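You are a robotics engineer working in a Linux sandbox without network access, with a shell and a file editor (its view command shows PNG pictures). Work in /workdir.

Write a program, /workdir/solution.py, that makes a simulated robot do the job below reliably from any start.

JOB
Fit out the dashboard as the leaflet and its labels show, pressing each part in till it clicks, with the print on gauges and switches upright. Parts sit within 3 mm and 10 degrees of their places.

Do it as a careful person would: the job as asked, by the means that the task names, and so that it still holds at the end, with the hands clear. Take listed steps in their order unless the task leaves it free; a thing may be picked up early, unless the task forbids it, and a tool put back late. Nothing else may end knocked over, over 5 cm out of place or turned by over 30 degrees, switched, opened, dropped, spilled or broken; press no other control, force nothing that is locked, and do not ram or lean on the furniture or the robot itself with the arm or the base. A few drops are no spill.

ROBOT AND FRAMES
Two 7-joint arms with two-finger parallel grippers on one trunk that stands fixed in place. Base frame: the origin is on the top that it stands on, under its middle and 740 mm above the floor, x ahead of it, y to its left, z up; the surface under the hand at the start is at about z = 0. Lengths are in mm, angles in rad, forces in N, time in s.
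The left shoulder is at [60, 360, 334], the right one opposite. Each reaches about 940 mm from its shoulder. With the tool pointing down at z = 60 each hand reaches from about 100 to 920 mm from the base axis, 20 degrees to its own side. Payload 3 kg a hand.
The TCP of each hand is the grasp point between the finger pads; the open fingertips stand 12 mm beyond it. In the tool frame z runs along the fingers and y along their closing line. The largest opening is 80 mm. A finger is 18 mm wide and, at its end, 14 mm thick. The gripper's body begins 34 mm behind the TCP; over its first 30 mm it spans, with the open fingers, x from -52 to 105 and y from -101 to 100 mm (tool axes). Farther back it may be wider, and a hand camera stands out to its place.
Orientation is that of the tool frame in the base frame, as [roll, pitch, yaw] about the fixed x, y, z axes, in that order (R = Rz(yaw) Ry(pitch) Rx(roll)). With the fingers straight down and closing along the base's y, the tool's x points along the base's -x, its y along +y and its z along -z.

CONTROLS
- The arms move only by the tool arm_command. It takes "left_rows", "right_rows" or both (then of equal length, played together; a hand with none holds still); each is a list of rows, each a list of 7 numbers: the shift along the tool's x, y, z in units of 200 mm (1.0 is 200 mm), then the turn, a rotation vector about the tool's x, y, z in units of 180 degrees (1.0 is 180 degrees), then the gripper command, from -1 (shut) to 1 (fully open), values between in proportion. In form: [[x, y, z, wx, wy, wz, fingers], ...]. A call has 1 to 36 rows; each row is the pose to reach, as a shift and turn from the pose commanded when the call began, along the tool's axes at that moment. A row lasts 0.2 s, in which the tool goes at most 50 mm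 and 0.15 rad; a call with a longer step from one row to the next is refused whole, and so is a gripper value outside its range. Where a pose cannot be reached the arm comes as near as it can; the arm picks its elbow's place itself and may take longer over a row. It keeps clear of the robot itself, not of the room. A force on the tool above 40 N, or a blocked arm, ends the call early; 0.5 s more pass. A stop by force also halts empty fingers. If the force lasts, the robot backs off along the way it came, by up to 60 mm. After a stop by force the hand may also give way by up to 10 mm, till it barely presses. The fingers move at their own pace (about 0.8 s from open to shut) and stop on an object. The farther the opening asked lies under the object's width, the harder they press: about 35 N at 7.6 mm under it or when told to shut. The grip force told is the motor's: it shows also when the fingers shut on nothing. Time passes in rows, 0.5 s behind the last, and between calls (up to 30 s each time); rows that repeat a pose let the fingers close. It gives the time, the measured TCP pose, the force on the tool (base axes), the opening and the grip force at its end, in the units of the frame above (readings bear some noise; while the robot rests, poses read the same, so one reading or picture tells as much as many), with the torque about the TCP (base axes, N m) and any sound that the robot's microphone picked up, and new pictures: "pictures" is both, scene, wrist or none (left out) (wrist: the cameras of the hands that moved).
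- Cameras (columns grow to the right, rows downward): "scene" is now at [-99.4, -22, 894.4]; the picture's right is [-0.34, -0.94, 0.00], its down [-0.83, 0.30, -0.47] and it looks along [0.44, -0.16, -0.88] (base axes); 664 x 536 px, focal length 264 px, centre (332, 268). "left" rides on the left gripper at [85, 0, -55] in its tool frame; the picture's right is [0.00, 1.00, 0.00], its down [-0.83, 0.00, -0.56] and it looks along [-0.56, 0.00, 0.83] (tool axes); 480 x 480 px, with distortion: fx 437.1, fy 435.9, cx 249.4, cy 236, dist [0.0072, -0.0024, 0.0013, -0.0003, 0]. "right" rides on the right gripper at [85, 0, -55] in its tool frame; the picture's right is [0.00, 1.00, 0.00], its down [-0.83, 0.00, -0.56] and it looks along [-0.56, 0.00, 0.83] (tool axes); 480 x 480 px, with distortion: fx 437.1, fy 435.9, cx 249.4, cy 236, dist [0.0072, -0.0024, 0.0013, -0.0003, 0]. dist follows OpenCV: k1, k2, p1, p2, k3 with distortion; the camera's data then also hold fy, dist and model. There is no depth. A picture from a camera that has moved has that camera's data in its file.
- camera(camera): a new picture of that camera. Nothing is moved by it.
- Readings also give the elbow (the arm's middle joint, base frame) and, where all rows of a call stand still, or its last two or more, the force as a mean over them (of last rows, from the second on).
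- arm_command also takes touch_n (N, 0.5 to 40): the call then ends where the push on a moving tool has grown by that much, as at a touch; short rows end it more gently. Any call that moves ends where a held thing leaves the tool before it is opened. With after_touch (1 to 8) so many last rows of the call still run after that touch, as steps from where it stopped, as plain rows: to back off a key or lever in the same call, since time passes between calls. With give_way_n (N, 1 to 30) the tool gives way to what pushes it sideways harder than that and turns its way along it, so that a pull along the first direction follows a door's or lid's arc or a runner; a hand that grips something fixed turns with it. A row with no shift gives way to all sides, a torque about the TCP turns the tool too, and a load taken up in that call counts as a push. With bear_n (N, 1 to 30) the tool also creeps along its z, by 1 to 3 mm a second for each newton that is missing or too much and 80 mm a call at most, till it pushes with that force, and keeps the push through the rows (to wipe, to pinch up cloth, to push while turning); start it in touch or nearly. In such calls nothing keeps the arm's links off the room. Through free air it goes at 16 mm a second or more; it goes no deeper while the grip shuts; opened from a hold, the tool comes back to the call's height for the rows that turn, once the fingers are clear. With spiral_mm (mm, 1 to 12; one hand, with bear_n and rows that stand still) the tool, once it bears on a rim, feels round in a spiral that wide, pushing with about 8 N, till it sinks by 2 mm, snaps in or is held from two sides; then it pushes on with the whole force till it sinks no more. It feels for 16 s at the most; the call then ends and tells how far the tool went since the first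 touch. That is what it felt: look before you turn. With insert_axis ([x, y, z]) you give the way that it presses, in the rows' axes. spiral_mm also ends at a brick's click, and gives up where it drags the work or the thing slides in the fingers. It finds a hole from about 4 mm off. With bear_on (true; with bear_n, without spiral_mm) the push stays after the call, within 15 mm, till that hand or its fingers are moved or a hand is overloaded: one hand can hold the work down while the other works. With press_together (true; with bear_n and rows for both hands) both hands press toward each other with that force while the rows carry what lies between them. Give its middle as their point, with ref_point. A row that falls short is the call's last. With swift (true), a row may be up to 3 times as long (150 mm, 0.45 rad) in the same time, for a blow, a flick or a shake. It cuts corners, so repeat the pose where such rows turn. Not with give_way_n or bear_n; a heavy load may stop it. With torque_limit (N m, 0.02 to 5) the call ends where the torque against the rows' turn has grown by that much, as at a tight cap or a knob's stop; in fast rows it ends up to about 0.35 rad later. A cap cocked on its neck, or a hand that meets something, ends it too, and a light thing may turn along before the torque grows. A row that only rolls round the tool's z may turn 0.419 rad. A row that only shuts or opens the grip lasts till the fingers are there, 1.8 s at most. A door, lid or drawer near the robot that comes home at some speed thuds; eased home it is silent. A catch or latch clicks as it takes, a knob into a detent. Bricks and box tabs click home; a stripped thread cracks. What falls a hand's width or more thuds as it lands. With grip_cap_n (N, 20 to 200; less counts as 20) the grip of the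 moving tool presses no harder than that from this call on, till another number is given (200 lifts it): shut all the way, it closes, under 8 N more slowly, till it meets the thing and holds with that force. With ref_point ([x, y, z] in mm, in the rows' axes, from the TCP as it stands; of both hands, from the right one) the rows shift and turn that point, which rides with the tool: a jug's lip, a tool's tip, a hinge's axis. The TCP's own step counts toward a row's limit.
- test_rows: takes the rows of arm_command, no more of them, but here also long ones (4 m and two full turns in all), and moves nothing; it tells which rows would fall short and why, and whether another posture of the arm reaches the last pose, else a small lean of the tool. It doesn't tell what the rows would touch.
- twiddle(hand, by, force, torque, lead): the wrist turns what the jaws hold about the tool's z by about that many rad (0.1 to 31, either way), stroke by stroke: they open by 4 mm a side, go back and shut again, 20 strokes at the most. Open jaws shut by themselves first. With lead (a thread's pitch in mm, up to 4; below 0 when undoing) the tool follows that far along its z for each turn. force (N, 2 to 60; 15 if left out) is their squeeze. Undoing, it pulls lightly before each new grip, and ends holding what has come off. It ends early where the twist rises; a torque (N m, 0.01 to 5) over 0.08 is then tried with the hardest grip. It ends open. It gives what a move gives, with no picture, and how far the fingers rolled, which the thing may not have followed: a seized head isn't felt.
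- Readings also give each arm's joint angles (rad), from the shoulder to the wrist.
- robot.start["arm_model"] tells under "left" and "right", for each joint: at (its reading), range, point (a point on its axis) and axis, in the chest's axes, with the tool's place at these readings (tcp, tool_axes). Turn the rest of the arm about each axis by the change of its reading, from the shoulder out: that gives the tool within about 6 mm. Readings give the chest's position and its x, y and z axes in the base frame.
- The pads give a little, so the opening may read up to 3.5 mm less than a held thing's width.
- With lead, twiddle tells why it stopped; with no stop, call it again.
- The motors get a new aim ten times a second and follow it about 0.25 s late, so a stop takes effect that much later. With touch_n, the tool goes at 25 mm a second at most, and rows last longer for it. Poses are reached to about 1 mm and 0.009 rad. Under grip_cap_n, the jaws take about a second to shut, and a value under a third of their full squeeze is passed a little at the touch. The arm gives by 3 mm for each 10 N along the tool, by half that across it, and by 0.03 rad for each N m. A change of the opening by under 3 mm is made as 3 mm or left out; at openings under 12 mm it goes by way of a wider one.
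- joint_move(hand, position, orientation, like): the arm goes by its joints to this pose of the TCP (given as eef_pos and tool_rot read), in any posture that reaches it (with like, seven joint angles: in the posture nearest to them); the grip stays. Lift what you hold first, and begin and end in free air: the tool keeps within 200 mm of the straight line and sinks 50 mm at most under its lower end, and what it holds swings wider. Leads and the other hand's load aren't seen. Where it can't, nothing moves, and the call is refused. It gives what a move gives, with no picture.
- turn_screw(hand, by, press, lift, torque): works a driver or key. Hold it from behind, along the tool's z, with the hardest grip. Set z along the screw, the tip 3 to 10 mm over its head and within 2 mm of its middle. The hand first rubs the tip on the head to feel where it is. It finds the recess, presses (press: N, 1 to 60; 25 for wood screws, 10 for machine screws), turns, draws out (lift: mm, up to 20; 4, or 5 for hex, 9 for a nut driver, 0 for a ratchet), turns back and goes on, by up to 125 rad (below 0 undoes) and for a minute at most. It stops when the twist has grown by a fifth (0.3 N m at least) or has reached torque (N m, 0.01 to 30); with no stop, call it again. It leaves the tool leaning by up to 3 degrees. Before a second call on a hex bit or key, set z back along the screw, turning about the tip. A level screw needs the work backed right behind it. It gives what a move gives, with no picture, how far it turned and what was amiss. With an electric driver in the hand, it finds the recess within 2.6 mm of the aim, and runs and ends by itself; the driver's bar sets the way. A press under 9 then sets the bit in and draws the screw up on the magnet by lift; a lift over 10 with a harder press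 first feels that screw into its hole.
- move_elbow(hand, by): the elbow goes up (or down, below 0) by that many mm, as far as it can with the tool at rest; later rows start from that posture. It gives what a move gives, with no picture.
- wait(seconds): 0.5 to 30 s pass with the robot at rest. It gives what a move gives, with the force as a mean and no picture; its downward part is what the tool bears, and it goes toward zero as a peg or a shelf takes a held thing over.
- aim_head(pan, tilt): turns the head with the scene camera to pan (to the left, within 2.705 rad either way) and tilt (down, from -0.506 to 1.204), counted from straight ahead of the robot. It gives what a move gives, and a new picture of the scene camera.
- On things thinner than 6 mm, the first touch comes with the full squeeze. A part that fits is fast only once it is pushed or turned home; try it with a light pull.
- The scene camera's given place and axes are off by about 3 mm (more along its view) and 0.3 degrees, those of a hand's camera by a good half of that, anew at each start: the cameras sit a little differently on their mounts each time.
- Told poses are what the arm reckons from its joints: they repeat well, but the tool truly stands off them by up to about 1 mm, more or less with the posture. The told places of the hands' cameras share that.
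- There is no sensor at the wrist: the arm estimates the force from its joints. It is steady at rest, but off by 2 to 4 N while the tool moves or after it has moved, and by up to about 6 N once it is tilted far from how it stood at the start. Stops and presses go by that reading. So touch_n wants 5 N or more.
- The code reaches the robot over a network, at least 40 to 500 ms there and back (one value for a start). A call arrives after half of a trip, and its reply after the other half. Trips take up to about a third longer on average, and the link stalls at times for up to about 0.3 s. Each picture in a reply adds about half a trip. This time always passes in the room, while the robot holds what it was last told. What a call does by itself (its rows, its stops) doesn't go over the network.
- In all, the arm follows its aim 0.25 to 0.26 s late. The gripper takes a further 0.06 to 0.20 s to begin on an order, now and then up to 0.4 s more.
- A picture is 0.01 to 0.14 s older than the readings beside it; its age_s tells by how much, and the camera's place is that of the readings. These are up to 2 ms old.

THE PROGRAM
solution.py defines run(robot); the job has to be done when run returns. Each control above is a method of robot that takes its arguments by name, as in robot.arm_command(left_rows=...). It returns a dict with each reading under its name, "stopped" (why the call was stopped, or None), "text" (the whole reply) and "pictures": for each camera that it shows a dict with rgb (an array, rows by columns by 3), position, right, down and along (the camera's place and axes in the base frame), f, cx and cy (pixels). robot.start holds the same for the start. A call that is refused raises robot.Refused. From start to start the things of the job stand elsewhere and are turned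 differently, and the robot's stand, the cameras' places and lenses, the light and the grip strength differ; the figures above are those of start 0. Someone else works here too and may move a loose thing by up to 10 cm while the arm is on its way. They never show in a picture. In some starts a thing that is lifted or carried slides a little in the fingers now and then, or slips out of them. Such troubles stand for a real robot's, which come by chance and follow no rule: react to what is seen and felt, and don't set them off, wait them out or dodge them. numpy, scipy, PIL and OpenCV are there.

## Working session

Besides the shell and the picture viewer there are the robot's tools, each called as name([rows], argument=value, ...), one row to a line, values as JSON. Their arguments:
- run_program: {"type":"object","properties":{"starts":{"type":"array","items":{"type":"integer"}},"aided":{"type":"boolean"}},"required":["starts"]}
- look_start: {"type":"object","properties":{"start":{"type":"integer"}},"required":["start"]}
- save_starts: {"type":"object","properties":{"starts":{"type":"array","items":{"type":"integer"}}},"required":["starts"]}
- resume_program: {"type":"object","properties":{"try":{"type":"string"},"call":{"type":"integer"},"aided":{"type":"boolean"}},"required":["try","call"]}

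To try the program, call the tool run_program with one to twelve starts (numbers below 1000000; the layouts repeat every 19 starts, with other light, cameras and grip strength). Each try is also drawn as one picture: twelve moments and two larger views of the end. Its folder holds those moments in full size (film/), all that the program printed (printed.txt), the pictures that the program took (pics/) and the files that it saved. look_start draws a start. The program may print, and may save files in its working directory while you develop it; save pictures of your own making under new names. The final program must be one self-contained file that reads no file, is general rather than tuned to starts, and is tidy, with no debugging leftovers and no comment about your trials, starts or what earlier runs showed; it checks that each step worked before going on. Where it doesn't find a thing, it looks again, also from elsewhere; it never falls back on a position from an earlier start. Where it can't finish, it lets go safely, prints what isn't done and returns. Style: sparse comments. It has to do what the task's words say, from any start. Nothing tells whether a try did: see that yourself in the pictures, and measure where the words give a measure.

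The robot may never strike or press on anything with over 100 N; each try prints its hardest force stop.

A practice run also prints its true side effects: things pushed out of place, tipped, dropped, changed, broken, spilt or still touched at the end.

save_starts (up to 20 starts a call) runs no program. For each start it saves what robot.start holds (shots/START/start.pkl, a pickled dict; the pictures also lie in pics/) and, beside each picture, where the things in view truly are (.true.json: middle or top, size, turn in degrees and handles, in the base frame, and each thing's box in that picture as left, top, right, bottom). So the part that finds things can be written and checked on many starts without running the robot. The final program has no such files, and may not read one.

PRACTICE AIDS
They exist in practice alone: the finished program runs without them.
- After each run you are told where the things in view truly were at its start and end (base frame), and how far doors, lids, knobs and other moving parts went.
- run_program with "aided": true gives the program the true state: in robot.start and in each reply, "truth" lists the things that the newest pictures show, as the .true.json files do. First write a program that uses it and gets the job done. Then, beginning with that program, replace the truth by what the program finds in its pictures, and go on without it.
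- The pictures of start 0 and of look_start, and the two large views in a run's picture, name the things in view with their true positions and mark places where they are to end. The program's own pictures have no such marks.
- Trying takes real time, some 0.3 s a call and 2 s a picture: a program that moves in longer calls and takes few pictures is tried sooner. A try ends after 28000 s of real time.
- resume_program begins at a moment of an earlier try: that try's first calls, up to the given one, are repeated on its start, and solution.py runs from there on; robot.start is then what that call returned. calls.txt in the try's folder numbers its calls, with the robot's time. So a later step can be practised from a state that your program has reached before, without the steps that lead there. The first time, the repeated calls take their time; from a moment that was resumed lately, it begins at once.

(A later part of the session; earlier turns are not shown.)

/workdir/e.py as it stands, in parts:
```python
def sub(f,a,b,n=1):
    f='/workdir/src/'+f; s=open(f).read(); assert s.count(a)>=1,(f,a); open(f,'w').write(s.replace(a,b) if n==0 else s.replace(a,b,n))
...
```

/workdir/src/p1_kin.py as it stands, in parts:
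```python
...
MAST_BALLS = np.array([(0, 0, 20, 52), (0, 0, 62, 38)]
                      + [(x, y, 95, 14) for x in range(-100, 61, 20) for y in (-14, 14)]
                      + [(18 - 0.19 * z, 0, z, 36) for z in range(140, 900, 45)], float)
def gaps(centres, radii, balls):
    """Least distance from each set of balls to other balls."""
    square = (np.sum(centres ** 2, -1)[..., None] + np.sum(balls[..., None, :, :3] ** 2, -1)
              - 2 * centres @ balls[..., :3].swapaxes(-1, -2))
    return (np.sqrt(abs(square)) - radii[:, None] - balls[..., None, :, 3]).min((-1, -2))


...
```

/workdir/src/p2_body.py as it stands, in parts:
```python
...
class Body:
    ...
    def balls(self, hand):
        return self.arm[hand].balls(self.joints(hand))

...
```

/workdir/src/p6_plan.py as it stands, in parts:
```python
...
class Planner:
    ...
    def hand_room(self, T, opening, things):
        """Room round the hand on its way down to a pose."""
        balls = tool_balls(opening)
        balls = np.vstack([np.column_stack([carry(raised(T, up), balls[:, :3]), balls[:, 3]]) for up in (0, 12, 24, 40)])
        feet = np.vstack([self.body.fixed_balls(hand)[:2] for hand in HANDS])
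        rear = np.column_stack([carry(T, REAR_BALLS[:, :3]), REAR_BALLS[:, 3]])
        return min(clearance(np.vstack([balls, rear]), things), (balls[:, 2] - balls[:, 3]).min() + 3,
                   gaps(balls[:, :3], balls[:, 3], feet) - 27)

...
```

```bash
cd /workdir; cat src/p7_job.py src/dev_head.py
```

```text
# ---------------------------------------------------------------- the job

class Job:
    def __init__(self, robot):
        self.body = Body(robot)
        self.world = World(self.body)
        self.planner = Planner(self.body, self.world)
        self.viewed = []
        self.hand = self.hold = None
        self.clicks = None  # those heard before the part was gripped, till it has been pressed in vain

    # ---- looking

    def views(self, target):
        """Pictures of a point from a hand steeply above it, from new places first."""
        body, found = self.body, []
        for hand, heading, lean in itertools.product(HANDS, turns(12), (0.5, 0.2)):
            T = tool_down((0, 0, 0), heading, lean)
            T[:3, 3] = target - carry(T @ CAMERA, (0, -35, 340))
            way = self.planner.reach(hand, T)
            if way and body.room(hand, way[1], body.fixed_balls(OTHER[hand]), True)[0] > 0:
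                again = sum(norm(T[:3, 3] - place) < 60 for place in self.viewed)
                found.append((self.planner.effort(hand, way) - 2 * lean + 3 * again, hand, way[1], T[:3, 3]))
        for _, hand, postures, place in sorted(found, key=lambda one: one[0])[:4]:
            self.viewed.append(place)
            try:
                body.approach(hand, postures)
            except Trouble as trouble:
                log(f"  view: {trouble}")  #dev
                continue
            yield self.world.picture(hand)

    def look(self, target, sought=None):
        """Looks at the bench round a point, and brings what is known of it up to date."""
        picture = next(self.views(np.array([*target[:2], 20.0])), None)
        if picture:
            self.world.update(picture, sought)
        return picture

    def prepare(self):
        world = self.world
        world.survey(world.find_panel())
        log("missing " + ", ".join(p.name for p in world.loose() if p.pose is None))  #dev
        if not any(world.read_panel(picture) for picture in self.views(carry(world.panel, (-15, -30, 0)))):
            raise Trouble("the panel's labels cannot be read")
        log(f"panel {show(world.panel)}")  #dev
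        self.planner.reached.clear()
        first = [part.pose[:3, 3] for part in world.of_kind(GAUGE) + world.of_kind(SWITCH) if part.pose is not None]
        if first:
            self.look(np.median(first, 0))

    def search(self, part):
        """Looks all over the bench, one picture at each step."""
        world = self.world
        for picture in world.scene_pictures():
            yield world.survey(picture)
        for u, v in itertools.product((-330, 330, -540, 540, 0), (-220, 20)):
            yield self.look(carry(world.panel, (u, v, 0)), part)

    def locate(self, part, search):
        world = self.world
        if part.kind is FUSE and part.last is None:
            self.locate(world.stand, search)
            if part.slot is None:
                picture = self.look(world.stand.pose[:3, 3], world.stand)
                if picture is None or world.stand.pose is None or not world.read_stand(picture):
                    raise Trouble("the fuses cannot be told apart")
        for _ in range(1 + part.sure):
            if part.pose is None and part.last is not None:
                self.look(part.last[:3, 3], part)
                part.fell |= part.pose is None
        if part.pose is None and not any(part.pose is not None for _ in search):
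            raise Trouble(f"the {part.name} is not to be seen")

    # ---- handling

    def aim(self, part, way):
        """Looks at a part from above; gives the way as it is then, or None if that is no longer near."""
        body, world, hand = self.body, self.world, way.hand
        if body.opening[hand] > way.opening + 10:
            body.grip(hand, way.opening)
        self.planner.barred.append((hand, twisted(part.pose @ way.grasp, way.twist)))
        body.approach(hand, way.postures)
        if not way.width:
            return way
        expected, picture = part.pose, world.picture(hand)
        if picture.shows(carry(expected, part.shape.points)).mean() < 0.6 and part.kind is not LID:
            body.grip(hand, 80)
            picture = world.picture(hand)
        world.update(picture, world.stand if part.slot is not None else part)
        if part.pose is None:
            return None
        self.planner.barred.pop()
        change = inv(expected @ way.grasp) @ part.pose @ way.grasp
        if norm(change[:3, 3]) > 15 or norm(turn_of(change)) > 0.15:
            return None
        return self.planner.on_bench(part, part.pose, hand, way.grasp, way.width, way.twist)

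    def close_on(self, part, way):
        """Goes down round a part and shuts the fingers; gives the tool's aim."""
        body, hand = self.body, way.hand
        target = twisted(part.pose @ way.grasp, way.twist)
        body.opening[hand], self.hand = way.opening, hand
        self.planner.barred.append((hand, target))
        body.calls += 1  #dev
        if "fall short" in body.robot.test_rows(**{hand + "_rows": body.rows(hand, target, 10)})["text"]:
            raise Trouble(f"the {hand} arm does not reach the {part.name}")
        above = raised(target, max(64 - target[2, 3], 24))
        below = raised(target, -1.5 * (part.kind is FUSE and not upright(part.pose)))
        body.slide(hand, above, 10) or body.slide(hand, below, 4.5, touch_n=8)
        if norm((body.tool(hand) - target)[:3, 3]) < 5:
            body.grip(hand, 0)
        part.fell = True
        return target

    def shove(self, part, way, shift):
        """Moves a part along the bench, between the fingertips or under them."""
        body, hand = self.body, way.hand
        target, part.shoved = self.close_on(part, way), True
        log(f"  shove {self.body.width(way.hand)} off {(self.body.tool(way.hand) - target)[:3, 3].round(1)} by {shift[:2, 3].round()}")  #dev
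        if way.width:
            if body.opening[hand] == 0:
                body.slide(hand, shift @ target, 5, touch_n=8)
            self.let_go(body.width(hand) + 10)
        else:
            body.push(hand, 8)
            log(f"  bears {(self.body.tool(way.hand) - target)[:3, 3].round(1)} {body.readings['stopped']}")  #dev
            body.slide(hand, shift @ body.tool(hand), 5, bear_n=8, insert_axis=(-target[2, :3]).tolist())
        log(f"  shoved {(self.body.tool(way.hand) - shift @ target)[:3, 3].round(1)} {body.readings['stopped']}")  #dev
        self.rise()
        self.lose(part)
        part.last = shift @ part.last

    def take(self, part, way):
        body, hand, standing = self.body, way.hand, upright(part.pose)
        target = self.close_on(part, way)
        if body.opening[hand] == 0 and standing and body.width(hand) > way.width + 1 and not way.twist:
            log(f"  regrip {body.width(hand)}")  #dev
            body.grip(hand, way.opening)
            body.slide(hand, raised(target, 1.2))  # off the flange
            body.grip(hand, 0)
        width = body.width(hand)
        log(f"  grip {width} of {way.width:.1f} off {(inv(body.tool(hand)) @ target)[:3, 3].round(1)} {(body.readings['stopped'] or '')[:60]}")  #dev
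        if body.opening[hand] or abs(width - way.width) > max(3.2, way.width * (0.12 if standing else 0.3)):
            body.grip(hand, way.opening + 4)
            body.slide(hand, raised(target, HOVER))
            if width < 2:
                self.planner.barred.pop()
                self.lose(part)
            raise Trouble(f"the fingers missed the {part.name}")
        self.planner.barred.pop()
        self.hold = inv(body.tool(hand)) @ target @ inv(way.grasp)
        self.hold[1, 3] = inv(way.grasp)[1, 3]
        self.clicks = body.clicks
        self.lose(part)
        body.load[hand] = [(*carry(self.hold, (x, 0, part.shape.middle[2])), min(part.shape.radius, 18))
                           for x in np.linspace(-0.4, 0.4, 7) * part.shape.size[0]]
        if way.twist:  # a twisted fuse would wedge in its slot and lift the stand
            body.slide(hand, twisted(target, 0.08 * np.sign(way.twist)))
            body.slide(hand, target)
        body.slide(hand, raised(body.tool(hand), 14), 5)
        body.slide(hand, raised(target, HOVER))

    def lose(self, part):
        self.world.place(part, None)
        part.slot = None

    def held(self):
        return self.body.tool(self.hand) @ self.hold

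    def bring_to(self, T, step, **options):
        """Slides the held part to a pose."""
        return self.body.slide(self.hand, T @ inv(self.hold), step, **options)

    def let_go(self, opening):
        self.body.load[self.hand], self.hold = [], None
        self.body.grip(self.hand, opening)

    def rise(self):
        T = self.body.tool(self.hand)
        self.body.slide(self.hand, raised(T, max(HOVER + 50 - T[2, 3], 10)))

    def set_down(self, part, way, T):
        self.body.approach(self.hand, way.postures)
        self.see_held(part, self.world.picture(self.hand))
        self.bring_to(raised(T, 8), 12, touch_n=8) or self.bring_to(raised(T, -3), 1.2, touch_n=5)
        part.last = self.held()
        self.let_go(max(way.opening, self.body.width(self.hand) + 7))
        self.rise()

    def see_held(self, part, picture, doubt=0.15):
        """Measures how the part sits in the hand; it has slid if that suits the picture better by doubt."""
        tool = self.body.tool(self.hand)
        (T, found), (slid, better) = (picture.fit(part.shape, self.held(), np.array(spread), self.world.things(), tool)
                                      for spread in ((0.6, 0.5, 0.6, 0.005, 0.01, 0.005), (1.5, 1, 3.5, 0.01, 0.08, 0.01)))
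        a, b = (inv(tool) @ X @ inv(self.hold) for X in (T, slid))  #dev
        log(f"  hand {found:.2f} {a[:3, 3].round(1)} {np.degrees(turn_of(a)).round(1)} slid {better:.2f} {b[:3, 3].round(1)} {np.degrees(turn_of(b)).round(1)} width {self.body.width(self.hand)}" + " SLID" * bool(better > found + doubt))  #dev
        keep("hand", part.name, picture, tool, self.hold, T, self.world.panel, self.body.width(self.hand), slid)  #dev
        if better > found + doubt:
            T, found = slid, better
        if part.kind is GAUGE and upright(T):
            log(f"  needle {np.degrees(yaw_of(inv(T) @ picture.trued(T))):.1f}")  #dev
            T = picture.trued(T)
        if found > 0.3:
            self.hold = inv(tool) @ T

    def enter(self, part, way, rim, doubt):
        """Puts the held part into its hole as far as the fingers allow; gives the rim as seen, or None if it is not in."""
        body, world, hand, kind = self.body, self.world, self.hand, part.kind
        body.approach(hand, way.postures)
        picture, clicks = world.picture(hand), body.clicks
        self.see_held(part, picture, doubt)
        room = max(self.planner.depth_held(part, rim, inv(self.hold), body.width(hand)), min(8, kind.depth / 2))
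        panel, found = picture.fit(world.board, world.panel, np.array([1.5, 1.5, 1.5, 0.004, 0.004, 0.005]),
                                   [(part.shape, self.held())], rim)
        if found > 0.3:
            rim = panel @ inv(world.panel) @ rim

        def depth():
            return rim[2, 3] - self.held()[2, 3]

        stopped = self.bring_to(raised(rim, 9), 12, touch_n=8) or self.bring_to(raised(rim, 3), 1.5, touch_n=6)
        aim = (inv(rim) @ self.held())[:3, 3].round(1)  #dev
        stopped or self.bring_to(raised(rim, -room), 1.2, touch_n=6)
        log(f"  hole {found:.2f} {(rim - world.panel @ part.rim)[:3, 3].round(1)} aim {aim} in {depth():.1f} of {room} clicks {body.clicks - clicks}")  #dev
        if -6 < depth() < 2.5 and body.clicks == clicks:
            body.push(hand, 10, spiral_mm=4)
            log(f"  spiral {depth():.1f} off {(inv(rim) @ self.held())[:2, 3].round(1)} clicks {body.clicks - clicks}")  #dev
        astray = norm((rim - self.held())[:2, 3]) > 4 and depth() < 0.7 * kind.depth
        if body.clicks == clicks and (depth() < 2.5 or astray):
            return None
        for force in (15, 26):
            if body.clicks == clicks and room > kind.depth - 2:
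                body.push(hand, force)
                log(f"  push {force} {depth():.1f} off {(inv(rim) @ self.held())[:2, 3].round(1)} clicks {body.clicks - clicks}")  #dev
        if body.clicks == clicks and depth() > room + 2 and room <= kind.depth - 2:
            self.bring_to(raised(self.held(), depth() - room), 3)
        return rim

    def insert(self, part, way, rim):
        body, world, hand, gripped = self.body, self.world, self.hand, self.hold
        for doubt in (0.15, 0.35, 0.0):
            self.hold = gripped
            seen = self.enter(part, way, rim, doubt)
            if seen is not None:
                break
            body.slide(hand, raised(body.tool(hand), 20), 5)
            body.slide(hand, over(rim) @ way.grasp, 10)
        else:
            raise Trouble(f"the {part.name} does not go in")
        part.last, width = self.held(), body.width(hand)
        self.let_go(width + (7 if self.planner.hand_room(body.tool(hand), width + 7, world.things()) > 0 else 4))
        self.settle(part, seen)

    def settle(self, part, rim):
        """Sees to it that a part that stands in its hole has clicked."""
        if self.body.clicks == self.clicks:
            self.press(part, rim, part.kind.depth - (rim - part.last)[2, 3])
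        self.rise()
        if self.body.clicks == self.clicks:
            self.clicks = None
            raise Trouble(f"the {part.name} did not click")
        part.seat = raised(part.rim, -part.kind.depth)
        self.world.rebuild()

    def point_at(self, place):
        """Brings shut fingers straight above a place on the panel."""
        found = []
        for hand, heading in itertools.product(HANDS, turns(12)):
            T = tool_down(place + 12 * UP, heading + yaw_of(self.world.panel))
            way = self.planner.reach(hand, raised(T, 60), T)
            if way:
                found.append((self.planner.effort(hand, way), hand, way[1]))
        if not found:
            raise Trouble("the panel is out of reach")
        _, self.hand, postures = min(found, key=lambda one: one[0])
        self.body.approach(self.hand, postures)

    def press(self, part, rim, proud, forces=((20, {}), (30, {}), (30, {"spiral_mm": 2}))):
        """Presses a part home with the foremost point of the shut fingertips on the middle of its top."""
        body, kind = self.body, part.kind
        top, T = carry(rim, (0, 0, part.shape.size[2] - kind.depth)), body.tool(self.hand)
        if T[2, 2] > -0.87 or norm((T[:3, 3] - top) * (1, 1, 0.5)) > 70:
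            self.rise()
            self.point_at(top)
        hand, T = self.hand, body.tool(self.hand)
        facing = T[:3, :3].T @ rim[:3, :3] @ (0, kind.slope, -1)
        tip = T[:3, :3] @ (np.clip(10 * facing, -1, 1) * (7, 10, 12))
        body.slide(hand, raised(T, max(top[2] + proud + 10 - tip[2] - T[2, 3], 0)), 10)
        body.grip(hand, 0)
        if body.width(hand) > 3:
            log(f"  shut on it {body.width(hand)}")  #dev
            body.grip(hand, body.width(hand) + 7)
            return False
        T[:3, 3] = top - tip
        body.slide(hand, raised(T, proud + 6), 10)
        body.slide(hand, raised(T, 3), 3, touch_n=8)
        for force, options in forces:
            clicked = body.push(hand, force, **options)
            log(f"  press {part.name} {force} {options}: top {(body.tool(hand) - T)[:3, 3].round(1)} clicks {clicked}")  #dev
            if clicked:
                return True
        return False

    def mend(self, part):
        """Presses home again what was heard to pop out while a part went in."""
        seated = [other for other in self.world.parts if other.seat is not None]
        for other in sorted(seated, key=lambda other: norm((other.rim - part.rim)[:3, 3]))[:4]:
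            if self.body.pops:
                self.body.pops -= self.press(other, self.world.panel @ other.rim, 3, ((20, {}), (30, {})))
                self.rise()
        if self.body.pops:
            raise Trouble(f"a part near the {part.name} has come loose")

    def bring(self, part):
        """Plans a way for a loose part and follows it, to its seat or to a better pose on the bench."""
        for turn in part.kind.alike if part.fell and self.clicks is not None else ():
            rim = self.world.panel @ part.rim @ flat(0, 0, 0, turn)
            off = inv(rim) @ part.pose
            if norm(off[:2, 3]) < 4 and off[2, 3] < -part.kind.depth / 3 and norm(turn_of(off)) < 0.12:
                self.lose(part)
                return self.settle(part, rim)
        plan = self.planner.plan(part)
        if not plan or plan.cost > 20 and upright(part.pose) and not part.shoved:
            plan = self.planner.nudge(part) or plan or self.planner.drag(part)
        if not part.sure and not (plan and plan.seats) and self.look(part.pose[:3, 3], part):
            return
        if not plan:
            part.absent += (part.pose[:2, 3],)
            self.lose(part)
            raise Trouble(f"the {part.name} is out of reach")
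        log(f"{part.name}: t {self.body.readings['time_s']:.0f} call {self.body.calls} " + tell(plan, part))  #dev
        take = self.aim(part, plan.take)
        if take is None:
            return
        if plan.put is None:
            return self.shove(part, take, plan.goal)
        try:
            self.take(part, take)
            (self.insert if plan.seats else self.set_down)(part, plan.put, plan.goal)
        except Trouble:
            if self.hold is not None:
                self.set_down(part, take, part.last)
            raise

    def fit_part(self, part):
        search, self.clicks, setbacks = self.search(part), None, 0
        for _ in range(45):
            try:
                self.locate(part, search)
                self.bring(part)
            except Slip:
                log(f"SLIP {part.name} at {show(self.held())} call {self.body.calls}")  #dev
                part.last = self.held()
                self.let_go(self.body.width(self.hand) + 30)
                self.rise()
            except Trouble as trouble:
                log(f"TROUBLE {trouble} (call {self.body.calls})")  #dev
                setbacks += 1
                if "to be seen" in str(trouble) or setbacks > 14: break  #dev
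                if self.hold is not None or setbacks > 14:
                    raise
            if part.seat is not None:
                return self.mend(part)
        return log(f"GIVE UP {part.name}")  #dev
        raise Trouble(f"the {part.name} could not be fitted")

    def give_up(self):
        """Puts down what is still held, right where it is."""
        if self.hold is not None:
            self.body.load[self.hand] = []
            self.bring_to(raised(self.held(), -self.held()[2, 3] - 5), 8, touch_n=6)
            self.let_go(self.body.width(self.hand) + 7)
            self.rise()


def run(robot):
    job = Job(robot)
    try:
        job.prepare()
        for part in job.world.parts:
            job.fit_part(part)
    except Exception as trouble:
        import traceback; traceback.print_exc()  #dev
        print("Stopped:", repr(trouble))
        job.give_up()
    finally:  #dev
        finish()  #dev
    print("Not done:", ", ".join(part.name for part in job.world.parts if part.seat is None) or "nothing")


import pickle, time
np.set_printoptions(precision=1, suppress=True, linewidth=200)
_LOG, _KEPT, _T0 = [], [], time.time()
def log(text):
    _LOG.append(text)
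    with open("log.txt", "a") as f: f.write(text + "\n")
def show(T): return np.round([*T[:3, 3], np.degrees(yaw_of(T))], 1)
def keep(*items):
    _KEPT.append(tuple({k: v for k, v in vars(i).items() if k != "tones"} if isinstance(i, Picture) else i for i in items))
def finish():
    pickle.dump(_KEPT, open("kept.pkl", "wb")); print("real %.0f s, cpu %.0f s" % (time.time() - _T0, time.process_time()))
def tell(plan, part):
    def lean(T): return np.degrees(np.arctan2(T[2, 0], -T[2, 2]))
    t = plan.take
    return (f"{'' if plan.seats else 'RELAY '}{t.hand} cost {plan.cost:.1f} width {t.width:.0f}/{t.opening:.0f} lean {lean(part.pose @ t.grasp):.0f}"
            + (f" twist {t.twist:.2f}" if t.twist else "") + (f" shift {norm(t.grasp[:2, 3]):.0f}" if norm(t.grasp[:2, 3]) > 1 and part.kind is not LID else "")
            + ((" NUDGE" if t.width else " DRAG") if plan.put is None else "" if upright(part.pose) else f" put {lean(plan.goal @ t.grasp):.0f} down {-plan.goal[2, :3].round(2)} at {show(plan.goal)}"))
```

```bash
cd /workdir; python - <<'E'
from e import *
sub('p6_plan.py',"""                   gaps(balls[:, :3], balls[:, 3], feet) - 27)""","""                   gaps(balls[:, :3], balls[:, 3], feet) - 27, gaps(balls[:, :3], balls[:, 3], MAST_BALLS))""")
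E
cat drop.py drop2.py only.py; cat probe.py; cat f.sh anom.sh; (cat drop.py drop2.py only.py; echo 'ONLY=("ANCHOR","HORN","PUMP")') | python probe.py
```

```text
def _rnd(job):
    if not hasattr(job, "rnd"):
        job.rnd = np.random.default_rng(int(job.body.robot.start["pictures"]["scene"]["rgb"].sum()) % 9973)
        w = np.array([WEIGHT(p) for p in job.world.parts], float)
        job.drops = {job.world.parts[k].name: job.rnd.choice(3, p=WHERE) for k in job.rnd.choice(len(w), COUNT, False, w / w.sum())}
        log(f"drops {job.drops}")
    return job.rnd
def _drop(self, part, where):
    rnd = _rnd(self)
    if self.drops.get(part.name) != where: return
    del self.drops[part.name]
    T = self.body.tool(self.hand)
    shift = np.append(rnd.normal(0, 35, 2), 12) if where == 1 else np.append(rnd.normal(0, 2, 2), -20) if where == 2 else np.zeros(3)
    k = 0.3 if where == 2 else 1
    self.body.slide(self.hand, flat(*shift) @ T @ pose(turn=(rnd.normal(0, .06 * k), rnd.normal(0, .15 * k), 0)))
    log(f"DROP {part.name} {where}")
    self.body.load[self.hand] = []
    self.body.grip(self.hand, self.body.width(self.hand) + 8)
    raise Slip()
_take, _enter, _measure, _picture, _log = Job.take, Job.enter, World.measure, World.picture, log
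def take(self, part, way):
    _take(self, part, way); _drop(self, part, 0)
def enter(self, part, way, rim, doubt):
    if self.drops.get(part.name):
        self.body.approach(self.hand, way.postures); _drop(self, part, self.drops[part.name])
    return _enter(self, part, way, rim, doubt)
_TRUTH = []
def picture(self, camera, data=None):
    if data is None:
        self.body.calls = getattr(self.body, "calls", 0) + 1
        reply = self.body.robot.camera(camera=camera); data = reply["pictures"][camera]; _TRUTH[:] = reply.get("truth", [])
    return _picture(self, camera, data)
def measure(self, picture, part, centre, radius, fallen=False):
    t = time.process_time(); ok = _measure(self, picture, part, centre, radius, fallen)
    if fallen:
        word = part.name.split()[-1]
        at = carry(part.pose, part.shape.middle) if ok else part.last[:3, 3]
        near = sorted((x for x in _TRUTH if x["name"].split()[-1] == word), key=lambda x: norm((np.array(x["centre"]) - at)[:2]))
        log(f"  fallen {part.name} {ok} middle {at.round(0)} true {[np.round(x['centre']).tolist() for x in near[:2]]} cpu {time.process_time() - t:.0f}")
        if not ok: keep("none", part.name, picture, part.last, 0)
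    return ok
def log(text):
    _log(text)
    if time.process_time() > 1500: raise SystemExit("cpu")
Job.take, Job.enter, World.measure, World.picture = take, enter, measure, picture
def _drop(self, part, where):
    if where or part.name in _DONE: return
    _DONE.append(part.name); b = self.body; rnd = np.random.default_rng(len(_DONE) + int(b.readings["time_s"] * 10))
    T = b.tool(self.hand); to = np.append((60, -360) - T[:2, 3], 0); r = norm(to)
    for s in (140, 120, 100, 80, 60, 40, 20, 0):
        A = flat(*(to / r * s)) @ T @ pose(turn=(rnd.normal(0, .06), rnd.normal(0, .15), 0))
        if r - s > 120 and "fall short" not in b.robot.test_rows(**{self.hand + "_rows": b.rows(self.hand, A, 10)})["text"]:
            b.slide(self.hand, A); break
    log(f"DROP {part.name}")
    b.load[self.hand] = []
    b.grip(self.hand, b.width(self.hand) + 8)
    raise Slip()
_DONE = []; Job.drops = {}
def run(robot):
    job = Job(robot)
    try:
        job.prepare()
        for part in job.world.parts:
            if any(w in part.name for w in ONLY): job.fit_part(part)
    finally:
        finish()
    print("Not done:", ", ".join(p.name for p in job.world.parts if p.seat is None and any(w in p.name for w in ONLY)) or "nothing")
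import sys,glob
src=''.join(open(f).read() for f in sorted(glob.glob('/workdir/src/p*.py')))+open('/workdir/src/dev_head.py').read()
open('/workdir/solution.py','w').write(src+'\n'+sys.stdin.read())
F () 
{ 
    grep -vE "guess|  see .* moved [0-3]\.|needle|push " runs/$1/log.txt | grep -m1 -A$3 -E "$2" | cut -c1-${4:-175} | uniq;
    echo
}
G(){ grep -E "^[A-Za-z0-9 ]+: t |DROP|bears|SLIP|TROUBLE|shove|fallen|LOST|GIVE|grip " runs/$1/log.txt | sed -E 's/ call [0-9]+//; s/ cpu [0-9]+//; s/ switch//; s/, \[[^]]*\]\]/]/; s/RELAY //; s/ cost//; s/ middle//; s/ at \[.*//; s/  fallen [A-Z]* /  f /; s/\.,? +/ /g; s/\.0//g' | cut -c1-${2:-100} | uniq; }
for d in runs/$1_start*; do echo "== $d $(tail -1 $d/printed.txt)"; grep -E "TROUBLE|SLIP|SLID|LOST|pop|RELAY|twist|GIVE|shut on|refused|view:" $d/log.txt | cut -c1-${2:-150} | uniq | head -${3:-12}; done
```

run_program(starts=[90,92,86,71,52], aided=true)

```text
start 90: the program ran to its end; ended at 680 s after 299 calls; force stops 0; side effects: none; picture: runs/042_start90/film.png
truly, at the start (base frame, mm): fuel gauge middle [203.0, 88.0, 20.0], turned -14.0 degrees; volt gauge middle [434.0, -16.0, 20.0], turned -37.0 degrees; trim gauge middle [368.0, 51.0, 20.0], turned -16.0 degrees; rocker switch middle [341.0, -107.0, 18.0], turned -43.0 degrees; blade fuse middle [633.0, -589.0, 19.0], turned -34.0 degrees; rocker switch middle [239.0, -201.0, 18.0], turned -74.0 degrees; blade fuse middle [723.0, -649.0, 19.0], turned -34.0 degrees; rocker switch middle [260.0, -45.0, 18.0], turned -65.0 degrees; blade fuse middle [573.0, -548.0, 19.0], turned -34.0 degrees; rocker switch middle [199.0, -281.0, 18.0], turned -15.0 degrees; blade fuse middle [693.0, -629.0, 19.0], turned -34.0 degrees; rocker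 switch middle [215.0, -125.0, 18.0], turned -31.0 degrees; blade fuse middle [603.0, -568.0, 19.0], turned -34.0 degrees; rocker switch middle [74.0, -179.0, 18.0], turned -7.0 degrees; blade fuse middle [663.0, -609.0, 19.0], turned -34.0 degrees; fuse cover middle [689.0, -505.0, 13.0], turned -45.0 degrees
truly, at the end (base frame, mm): fuel gauge middle [203.0, 88.0, 20.0], turned -14.0 degrees; volt gauge middle [434.0, -16.0, 20.0], turned -37.0 degrees; rocker switch middle [341.0, -107.0, 18.0], turned -43.0 degrees; rocker switch middle [386.0, -249.0, 42.0], turned -45.0 degrees; rocker switch middle [260.0, -45.0, 18.0], turned -65.0 degrees; rocker switch middle [441.0, -304.0, 42.0], turned -45.0 degrees; rocker switch middle [219.0, -102.0, 18.0], turned -96.0 degrees; rocker switch middle [496.0, -359.0, 42.0], turned -45.0 degrees; fuse cover middle [689.0, -505.0, 13.0], turned -45.0 degrees; stop button middle [829.0, -523.0, 22.0], turned -16.0 degrees; fuse stand middle [648.0, -599.0, 8.0], turned -34.0 degrees; panel leaflet middle [749.0, -165.0, 133.0], turned -49.0 degrees
real 750 s, cpu 241 s
Not done: nothing

start 92: the program ran to its end; ended at 1180 s after 456 calls; force stops 0; side effects: none; picture: runs/042_start92/film.png
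truly, at the start (base frame, mm): fuel gauge middle [120.0, 24.0, 20.0], turned -81.0 degrees; volt gauge middle [327.0, -69.0, 20.0], turned -35.0 degrees; trim gauge middle [283.0, 16.0, 20.0], turned -46.0 degrees; rocker switch middle [280.0, -135.0, 18.0], turned -63.0 degrees; blade fuse middle [630.0, -546.0, 19.0], turned -45.0 degrees; rocker switch middle [224.0, -284.0, 18.0], turned -73.0 degrees; blade fuse middle [706.0, -623.0, 19.0], turned -45.0 degrees; rocker switch middle [227.0, -199.0, 18.0], turned -45.0 degrees; blade fuse middle [580.0, -495.0, 19.0], turned -45.0 degrees; rocker switch middle [102.0, -221.0, 18.0], turned -81.0 degrees; blade fuse middle [681.0, -597.0, 19.0], turned -45.0 degrees; rocker switch middle [183.0, -113.0, 18.0], turned -51.0 degrees; blade fuse middle [605.0, -520.0, 19.0], turned -45.0 degrees; rocker switch middle [69.0, -147.0, 18.0], turned -13.0 degrees; blade fuse middle [656.0, -572.0, 19.0], turned -45.0 degrees; fuse cover middle [702.0, -522.0, 13.0], turned -39.0 degrees
truly, at the end (base frame, mm): fuel gauge middle [120.0, 24.0, 20.0], turned -81.0 degrees; volt gauge middle [327.0, -69.0, 20.0], turned -35.0 degrees; trim gauge middle [283.0, 16.0, 20.0], turned -46.0 degrees; rocker switch middle [280.0, -135.0, 18.0], turned -63.0 degrees; rocker switch middle [386.0, -249.0, 42.0], turned -45.0 degrees; rocker switch middle [221.0, -189.0, 18.0], turned -80.0 degrees; rocker switch middle [285.0, -405.0, 12.0], turned -76.0 degrees; rocker switch middle [190.0, -109.0, 18.0], turned -52.0 degrees; rocker switch middle [496.0, -359.0, 42.0], turned -45.0 degrees; fuse cover middle [702.0, -522.0, 13.0], turned -39.0 degrees; panel leaflet middle [619.0, -128.0, 133.0], turned -41.0 degrees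; fuse stand middle [643.0, -559.0, 8.0], turned -45.0 degrees; bedding compound tin middle [233.0, 431.0, 60.0], turned -33.0 degrees
real 1136 s, cpu 417 s
Not done: HORN switch

start 86: the program ran to its end; ended at 872 s after 382 calls; force stops 0; side effects: none; picture: runs/042_start86/film.png
truly, at the start (base frame, mm): fuel gauge middle [109.0, 1.0, 20.0], turned -31.0 degrees; volt gauge middle [369.0, -44.0, 20.0], turned -39.0 degrees; trim gauge middle [260.0, 21.0, 20.0], turned -74.0 degrees; rocker switch middle [312.0, -148.0, 18.0], turned -63.0 degrees; blade fuse middle [569.0, -580.0, 19.0], turned -66.0 degrees; rocker switch middle [217.0, -242.0, 18.0], turned -15.0 degrees; blade fuse middle [613.0, -678.0, 19.0], turned -66.0 degrees; rocker switch middle [278.0, -79.0, 18.0], turned -30.0 degrees; blade fuse middle [539.0, -514.0, 19.0], turned -66.0 degrees; rocker switch middle [113.0, -175.0, 18.0], turned -25.0 degrees; blade fuse middle [598.0, -646.0, 19.0], turned -66.0 degrees; rocker switch middle [179.0, -41.0, 18.0], turned -41.0 degrees; blade fuse middle [554.0, -547.0, 19.0], turned -66.0 degrees; rocker switch middle [79.0, -124.0, 18.0], turned -59.0 degrees; blade fuse middle [584.0, -613.0, 19.0], turned -66.0 degrees; fuse cover middle [693.0, -564.0, 13.0], turned -38.0 degrees
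truly, at the end (base frame, mm): fuel gauge middle [109.0, 1.0, 20.0], turned -31.0 degrees; volt gauge middle [369.0, -44.0, 20.0], turned -39.0 degrees; trim gauge middle [260.0, 21.0, 20.0], turned -74.0 degrees; rocker switch middle [312.0, -148.0, 18.0], turned -63.0 degrees; blade fuse middle [569.0, -580.0, 19.0], turned -66.0 degrees; rocker switch middle [386.0, -249.0, 42.0], turned -45.0 degrees; blade fuse middle [613.0, -678.0, 19.0], turned -66.0 degrees; rocker switch middle [278.0, -79.0, 18.0], turned -30.0 degrees; blade fuse middle [539.0, -514.0, 19.0], turned -66.0 degrees; rocker switch middle [441.0, -304.0, 42.0], turned -45.0 degrees; blade fuse middle [598.0, -646.0, 19.0], turned -66.0 degrees; rocker switch middle [179.0, -41.0, 18.0], turned -41.0 degrees; blade fuse middle [554.0, -547.0, 19.0], turned -66.0 degrees; rocker switch middle [496.0, -359.0, 42.0], turned -45.0 degrees; blade fuse middle [584.0, -613.0, 19.0], turned -66.0 degrees; fuse cover middle [693.0, -564.0, 13.0], turned -38.0 degrees
real 869 s, cpu 244 s
Not done: nothing

start 71: the program ran to its end; ended at 702 s after 255 calls; force stops 0; side effects: none; picture: runs/042_start71/film.png
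truly, at the start (base frame, mm): fuel gauge middle [203.0, 88.0, 20.0], turned -14.0 degrees; volt gauge middle [434.0, -16.0, 20.0], turned -37.0 degrees; trim gauge middle [368.0, 51.0, 20.0], turned -16.0 degrees; rocker switch middle [341.0, -107.0, 18.0], turned -43.0 degrees; blade fuse middle [633.0, -589.0, 19.0], turned -34.0 degrees; rocker switch middle [239.0, -201.0, 18.0], turned -74.0 degrees; rocker switch middle [260.0, -45.0, 18.0], turned -65.0 degrees; blade fuse middle [573.0, -548.0, 19.0], turned -34.0 degrees; rocker switch middle [199.0, -281.0, 18.0], turned -15.0 degrees; rocker switch middle [215.0, -125.0, 18.0], turned -31.0 degrees; blade fuse middle [603.0, -568.0, 19.0], turned -34.0 degrees; rocker switch middle [74.0, -179.0, 18.0], turned -7.0 degrees; blade fuse middle [663.0, -609.0, 19.0], turned -34.0 degrees; fuse cover middle [689.0, -505.0, 13.0], turned -45.0 degrees; power outlet middle [677.0, -347.0, 22.0], turned -26.0 degrees; outlet cap middle [715.0, -435.0, 9.0], turned -7.0 degrees
truly, at the end (base frame, mm): fuel gauge middle [203.0, 88.0, 20.0], turned -14.0 degrees; volt gauge middle [434.0, -16.0, 20.0], turned -37.0 degrees; rocker switch middle [341.0, -106.0, 18.0], turned -43.0 degrees; rocker switch middle [386.0, -249.0, 42.0], turned -45.0 degrees; rocker switch middle [260.0, -45.0, 18.0], turned -65.0 degrees; blade fuse middle [573.0, -548.0, 19.0], turned -34.0 degrees; rocker switch middle [215.0, -125.0, 18.0], turned -31.0 degrees; blade fuse middle [603.0, -568.0, 19.0], turned -34.0 degrees; rocker switch middle [496.0, -359.0, 42.0], turned -45.0 degrees; fuse cover middle [689.0, -505.0, 13.0], turned -45.0 degrees; power outlet middle [677.0, -347.0, 22.0], turned -26.0 degrees; outlet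 cap middle [715.0, -435.0, 9.0], turned -7.0 degrees; stop button middle [829.0, -523.0, 22.0], turned -16.0 degrees; fuse stand middle [648.0, -599.0, 8.0], turned -34.0 degrees; panel leaflet middle [749.0, -165.0, 133.0], turned -49.0 degrees
real 781 s, cpu 250 s
Not done: nothing

start 52: the program ran to its end; ended at 931 s after 354 calls; force stops 0; side effects: none; picture: runs/042_start52/film.png
truly, at the start (base frame, mm): fuel gauge middle [203.0, 88.0, 20.0], turned -14.0 degrees; volt gauge middle [434.0, -16.0, 20.0], turned -37.0 degrees; trim gauge middle [368.0, 51.0, 20.0], turned -16.0 degrees; rocker switch middle [341.0, -107.0, 18.0], turned -43.0 degrees; blade fuse middle [633.0, -589.0, 19.0], turned -34.0 degrees; rocker switch middle [239.0, -201.0, 18.0], turned -74.0 degrees; blade fuse middle [723.0, -649.0, 19.0], turned -34.0 degrees; rocker switch middle [260.0, -45.0, 18.0], turned -65.0 degrees; blade fuse middle [573.0, -548.0, 19.0], turned -34.0 degrees; rocker switch middle [199.0, -281.0, 18.0], turned -15.0 degrees; blade fuse middle [693.0, -629.0, 19.0], turned -34.0 degrees; rocker switch middle [215.0, -125.0, 18.0], turned -31.0 degrees; blade fuse middle [603.0, -568.0, 19.0], turned -34.0 degrees; rocker switch middle [74.0, -179.0, 18.0], turned -7.0 degrees; blade fuse middle [663.0, -609.0, 19.0], turned -34.0 degrees; fuse cover middle [689.0, -505.0, 13.0], turned -45.0 degrees
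truly, at the end (base frame, mm): fuel gauge middle [203.0, 88.0, 20.0], turned -14.0 degrees; rocker switch middle [260.0, -45.0, 18.0], turned -65.0 degrees; rocker switch middle [441.0, -304.0, 42.0], turned -45.0 degrees; rocker switch middle [215.0, -125.0, 18.0], turned -31.0 degrees; blade fuse middle [603.0, -568.0, 19.0], turned -34.0 degrees; rocker switch middle [496.0, -359.0, 42.0], turned -45.0 degrees; fuse cover middle [689.0, -505.0, 13.0], turned -45.0 degrees; power outlet middle [677.0, -347.0, 22.0], turned -26.0 degrees; fuse stand middle [648.0, -599.0, 8.0], turned -34.0 degrees; panel leaflet middle [749.0, -165.0, 133.0], turned -49.0 degrees
real 1010 s, cpu 361 s
Not done: nothing
```

```bash
cd /workdir; . ./f.sh; G 042_start92 120 | sed -n '/^HORN/,/^PUMP/p' | head -90
```

```text
HORN: t 259 left 3.9 width 42/58 lean -12
TROUBLE the left arm does not reach the HORN (call 112)
HORN: t 266 left 5.2 width 42/58 lean -24
  grip 41 of 42 off [-0.1 -0 0.3] 
DROP HORN
SLIP HORN
  f True [ 142 -127 11.] true [[141, -127, 12]]
HORN: t 288 left 19.9 width 47/58 lean -12 shift 5 put -12 down [ 1 -0 -0.1]
  f True [ 142 -128 9.] true [[141, -127, 12]]
  grip 46.6 of 47 off [0.8 0.2 0.4] 
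  f True [ 287 -405 12.] true [[285, -405, 12]]
HORN: t 360 right 9.6 width 47/63 lean 48 shift 5 put -24 down [ 0.2 -0 -1 ]
  f True [ 286 -404 11.] true [[285, -405, 12]]
HORN: t 381 right 9.1 width 47/63 lean -24 shift 6 put 56 down [ 0.1 -0 -1 ]
  f True [ 285 -404 10.] true [[285, -405, 12]]
HORN: t 397 right 9.1 width 47/63 lean 48 shift 6 put -24 down [ 0.2 -0 -1 ]
  f True [ 286 -404 11.] true [[285, -405, 12]]
HORN: t 415 right 9.3 width 47/63 lean -24 shift 6 put 56 down [ 0.1  0 -1 ]
  f True [ 285 -404 10.] true [[285, -405, 12]]
HORN: t 429 right 9 width 47/63 lean 48 shift 6 put -24 down [ 0.2 -0 -1 ]
  f True [ 286 -405 11.] true [[285, -405, 12]]
HORN: t 445 right 8.5 width 47/63 lean -24 shift 6 put 56 down [ 0.1  0 -1 ]
  f True [ 285 -404 11.] true [[285, -405, 12]]
HORN: t 459 right 9 width 47/63 lean 48 shift 6 put -24 down [ 0.2 -0 -1 ]
  f True [ 286 -404 11.] true [[285, -405, 12]]
HORN: t 473 right 9 width 47/63 lean -24 shift 6 put 56 down [ 0.1 -0 -1 ]
  f True [ 285 -404 10.] true [[285, -405, 12]]
HORN: t 486 right 9 width 47/63 lean 48 shift 6 put -24 down [ 0.2 -0 -1 ]
  f True [ 286 -404 11.] true [[285, -405, 12]]
HORN: t 500 right 9.3 width 47/63 lean -24 shift 6 put 56 down [ 0.1  0 -1 ]
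  f True [ 285 -404 10.] true [[285, -405, 12]]
HORN: t 514 right 9 width 47/63 lean 48 shift 6 put -24 down [ 0.2 -0 -1 ]
  f True [ 286 -405 11.] true [[285, -405, 12]]
HORN: t 528 right 8.7 width 47/63 lean -24 shift 6 put 56 down [ 0.1  0 -1 ]
  f True [ 285 -404 10.] true [[285, -405, 12]]
HORN: t 540 right 9 width 47/63 lean 48 shift 6 put -24 down [ 0.2 -0 -1 ]
  f True [ 286 -404 11.] true [[285, -405, 12]]
HORN: t 554 right 9.3 width 47/63 lean -24 shift 6 put 56 down [ 0.1  0 -1 ]
  f True [ 285 -404 11.] true [[285, -405, 12]]
HORN: t 566 right 9 width 47/63 lean 48 shift 6 put -24 down [ 0.2 -0 -1 ]
  f True [ 286 -404 11.] true [[285, -405, 12]]
HORN: t 582 right 9.3 width 47/63 lean -24 shift 6 put 56 down [ 0.1 -0 -1 ]
  f True [ 285 -404 10.] true [[285, -405, 12]]
HORN: t 594 right 9 width 47/63 lean 48 shift 6 put -24 down [ 0.2 -0 -1 ]
  f True [ 286 -404 10.] true [[285, -405, 12]]
HORN: t 608 right 9.4 width 47/63 lean -24 shift 7 put 56 down [ 0.1 -0 -1 ]
  f True [ 285 -404 10.] true [[285, -405, 12]]
HORN: t 620 right 9 width 47/63 lean 48 shift 6 put -24 down [ 0.2 -0 -1 ]
  f True [ 286 -404 11.] true [[285, -405, 12]]
HORN: t 638 right 9.2 width 47/63 lean -24 shift 6 put 56 down [ 0.1  0 -1 ]
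  f True [ 285 -404 10.] true [[285, -405, 12]]
HORN: t 649 right 9 width 47/63 lean 48 shift 6 put -24 down [ 0.2 -0 -1 ]
  f True [ 286 -405 11.] true [[285, -405, 12]]
HORN: t 663 right 9.2 width 47/63 lean -24 shift 6 put 56 down [ 0.1 -0 -1 ]
  f True [ 285 -404 11.] true [[285, -405, 12]]
HORN: t 676 right 9 width 47/63 lean 48 shift 6 put -24 down [ 0.2 -0 -1 ]
  f True [ 285 -404 10.] true [[285, -405, 12]]
HORN: t 691 right 9.5 width 47/63 lean -24 shift 7 put 56 down [ 0.1  0 -1 ]
  f True [ 285 -404 10.] true [[285, -405, 12]]
HORN: t 705 right 9.1 width 47/63 lean 48 shift 6 put -24 down [ 0.2 -0 -1 ]
  f True [ 286 -404 11.] true [[285, -405, 12]]
HORN: t 721 right 9.2 width 47/63 lean -24 shift 6 put 56 down [ 0.1 -0 -1 ]
  f True [ 285 -404 10.] true [[285, -405, 12]]
HORN: t 733 right 9 width 47/63 lean 48 shift 6 put -24 down [ 0.2 -0 -1 ]
  f True [ 286 -404 10.] true [[285, -405, 12]]
HORN: t 750 right 9.3 width 47/63 lean -24 shift 7 put 56 down [ 0.1 -0 -1 ]
  f True [ 285 -404 11.] true [[285, -405, 12]]
HORN: t 766 right 9 width 47/63 lean 48 shift 6 put -24 down [ 0.2 -0 -1 ]
  f True [ 286 -404 11.] true [[285, -405, 12]]
HORN: t 780 right 9.3 width 47/63 lean -24 shift 7 put 56 down [ 0.1  0 -1 ]
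  f True [ 285 -404 10.] true [[285, -405, 12]]
HORN: t 794 right 9 width 47/63 lean 48 shift 6 put -24 down [ 0.2 -0 -1 ]
  f True [ 286 -404 10.] true [[285, -405, 12]]
HORN: t 810 right 9.3 width 47/63 lean -24 shift 7 put 56 down [ 0.1 -0 -1 ]
  f True [ 285 -404 10.] true [[285, -405, 12]]
HORN: t 823 right 9 width 47/63 lean 48 shift 6 put -24 down [ 0.2 -0 -1 ]
  f True [ 286 -404 11.] true [[285, -405, 12]]
HORN: t 838 right 9.3 width 47/63 lean -24 shift 6 put 56 down [ 0.1  0 -1 ]
  f True [ 285 -404 10.] true [[285, -405, 12]]
HORN: t 850 right 9 width 47/63 lean 48 shift 6 put -24 down [ 0.2 -0 -1 ]
  f True [ 286 -404 10.] true [[285, -405, 12]]
HORN: t 864 right 9.3 width 47/63 lean -24 shift 7 put 56 down [ 0.1 -0 -1 ]
  f True [ 285 -404 10.] true [[285, -405, 12]]
HORN: t 876 right 9 width 47/63 lean 48 shift 6 put -24 down [ 0.2 -0 -1 ]
  f True [ 286 -404 10.] true [[285, -405, 12]]
HORN: t 890 right 9.4 width 47/63 lean -24 shift 7 put 56 down [ 0.1 -0 -1 ]
  f True [ 285 -404 10.] true [[285, -405, 12]]
HORN: t 902 right 9 width 47/63 lean 48 shift 6 put -24 down [ 0.2 -0 -1 ]
  f True [ 286 -404 11.] true [[285, -405, 12]]
HORN: t 916 right 9.3 width 47/63 lean -24 shift 6 put 56 down [ 0.1  0 -1 ]
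```

```bash
cd /workdir; grep -A22 "HORN switch: t 397" runs/042_start92/log.txt | cut -c1-190
```

```text
HORN switch: t 397 call 163 RELAY right cost 9.1 width 47/63 lean 48 shift 6 put -24 down [ 0.2 -0.  -1. ] at [ 307.1 -417.     1.8   45.8]
    guess HORN switch like 0.97 found 0.94 at [ 281.3 -386.7   10.5  -63.6] down [ 1. -0. -0.]
    guess HORN switch like 0.90 found 0.79 at [ 281.4 -386.6   11.1  144.9] down [-1.  0. -0.]
    guess HORN switch like 0.90 found 0.79 at [ 281.7 -386.6   11.2  165.4] down [-1.   0.1 -0. ]
    guess HORN switch like 0.88 found 0.51 at [ 291.6 -383.8   20.3 -166.4] down [ 0.1  1.  -0.1]
    guess HORN switch like 0.71 found 0.45 at [ 285.7 -395.8   32.4  -75.1] down [-0.1 -0.1  1. ]
    guess HORN switch like 0.77 found 0.42 at [ 293.8 -444.    11.    29.6] down [ 1.   0.1 -0. ]
    guess HORN switch like 0.88 found 0.61 at [ 291.3 -383.9   20.  -166.1] down [ 0.1  1.  -0.1]
    guess HORN switch like 0.97 found 1.04 at [ 281.2 -386.7   10.1  -84.5] down [ 1.  0. -0.]
  see HORN switch merit 1.52 at [ 281.2 -386.7   10.1  -84.5] down [ 1.  0. -0.] moved 0.6
  fallen HORN switch True middle [ 286. -404.   11.] true [[285.0, -405.0, 12.0], [386.0, -249.0, 42.0]] cpu 3
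HORN switch: t 415 call 169 RELAY right cost 9.3 width 47/63 lean -24 shift 6 put 56 down [ 0.1  0.  -1. ] at [ 281.3 -388.9    1.2   90. ]
    unlike right [-0.36, 0.0, 0.36, 0.0, 0.0, -0.0, 0.0]
    guess HORN switch like 0.96 found 0.85 at [ 280.8 -386.7    8.4  -70.5] down [ 1.  -0.  -0.1]
    guess HORN switch like 0.90 found 0.48 at [ 280.6 -386.1    7.9  106.7] down [-1.   0.  -0.1]
    guess HORN switch like 0.96 found 0.85 at [ 280.8 -386.7    8.4  -70. ] down [ 1.  -0.  -0.1]
    guess HORN switch like 0.90 found 0.49 at [ 280.5 -386.4    8.   105. ] down [-1.   0.  -0.1]
    guess HORN switch like 0.96 found 0.96 at [ 280.8 -386.7    8.3  -70.8] down [ 1.  -0.  -0.1]
  see HORN switch merit 1.44 at [ 280.8 -386.7    8.3  -70.8] down [ 1.  -0.  -0.1] moved 0.4
  fallen HORN switch True middle [ 285. -404.   10.] true [[285.0, -405.0, 12.0], [386.0, -249.0, 42.0]] cpu 5
HORN switch: t 429 call 174 RELAY right cost 9.0 width 47/63 lean 48 shift 6 put -24 down [ 0.2 -0.  -1. ] at [ 307.1 -417.     1.8   45.9]
    guess HORN switch like 0.97 found 0.94 at [ 281.2 -386.7   10.4  -74.8] down [ 1. -0. -0.]
    guess HORN switch like 0.90 found 0.78 at [ 281.4 -386.6   10.9  148.8] down [-1.  0. -0.]
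```

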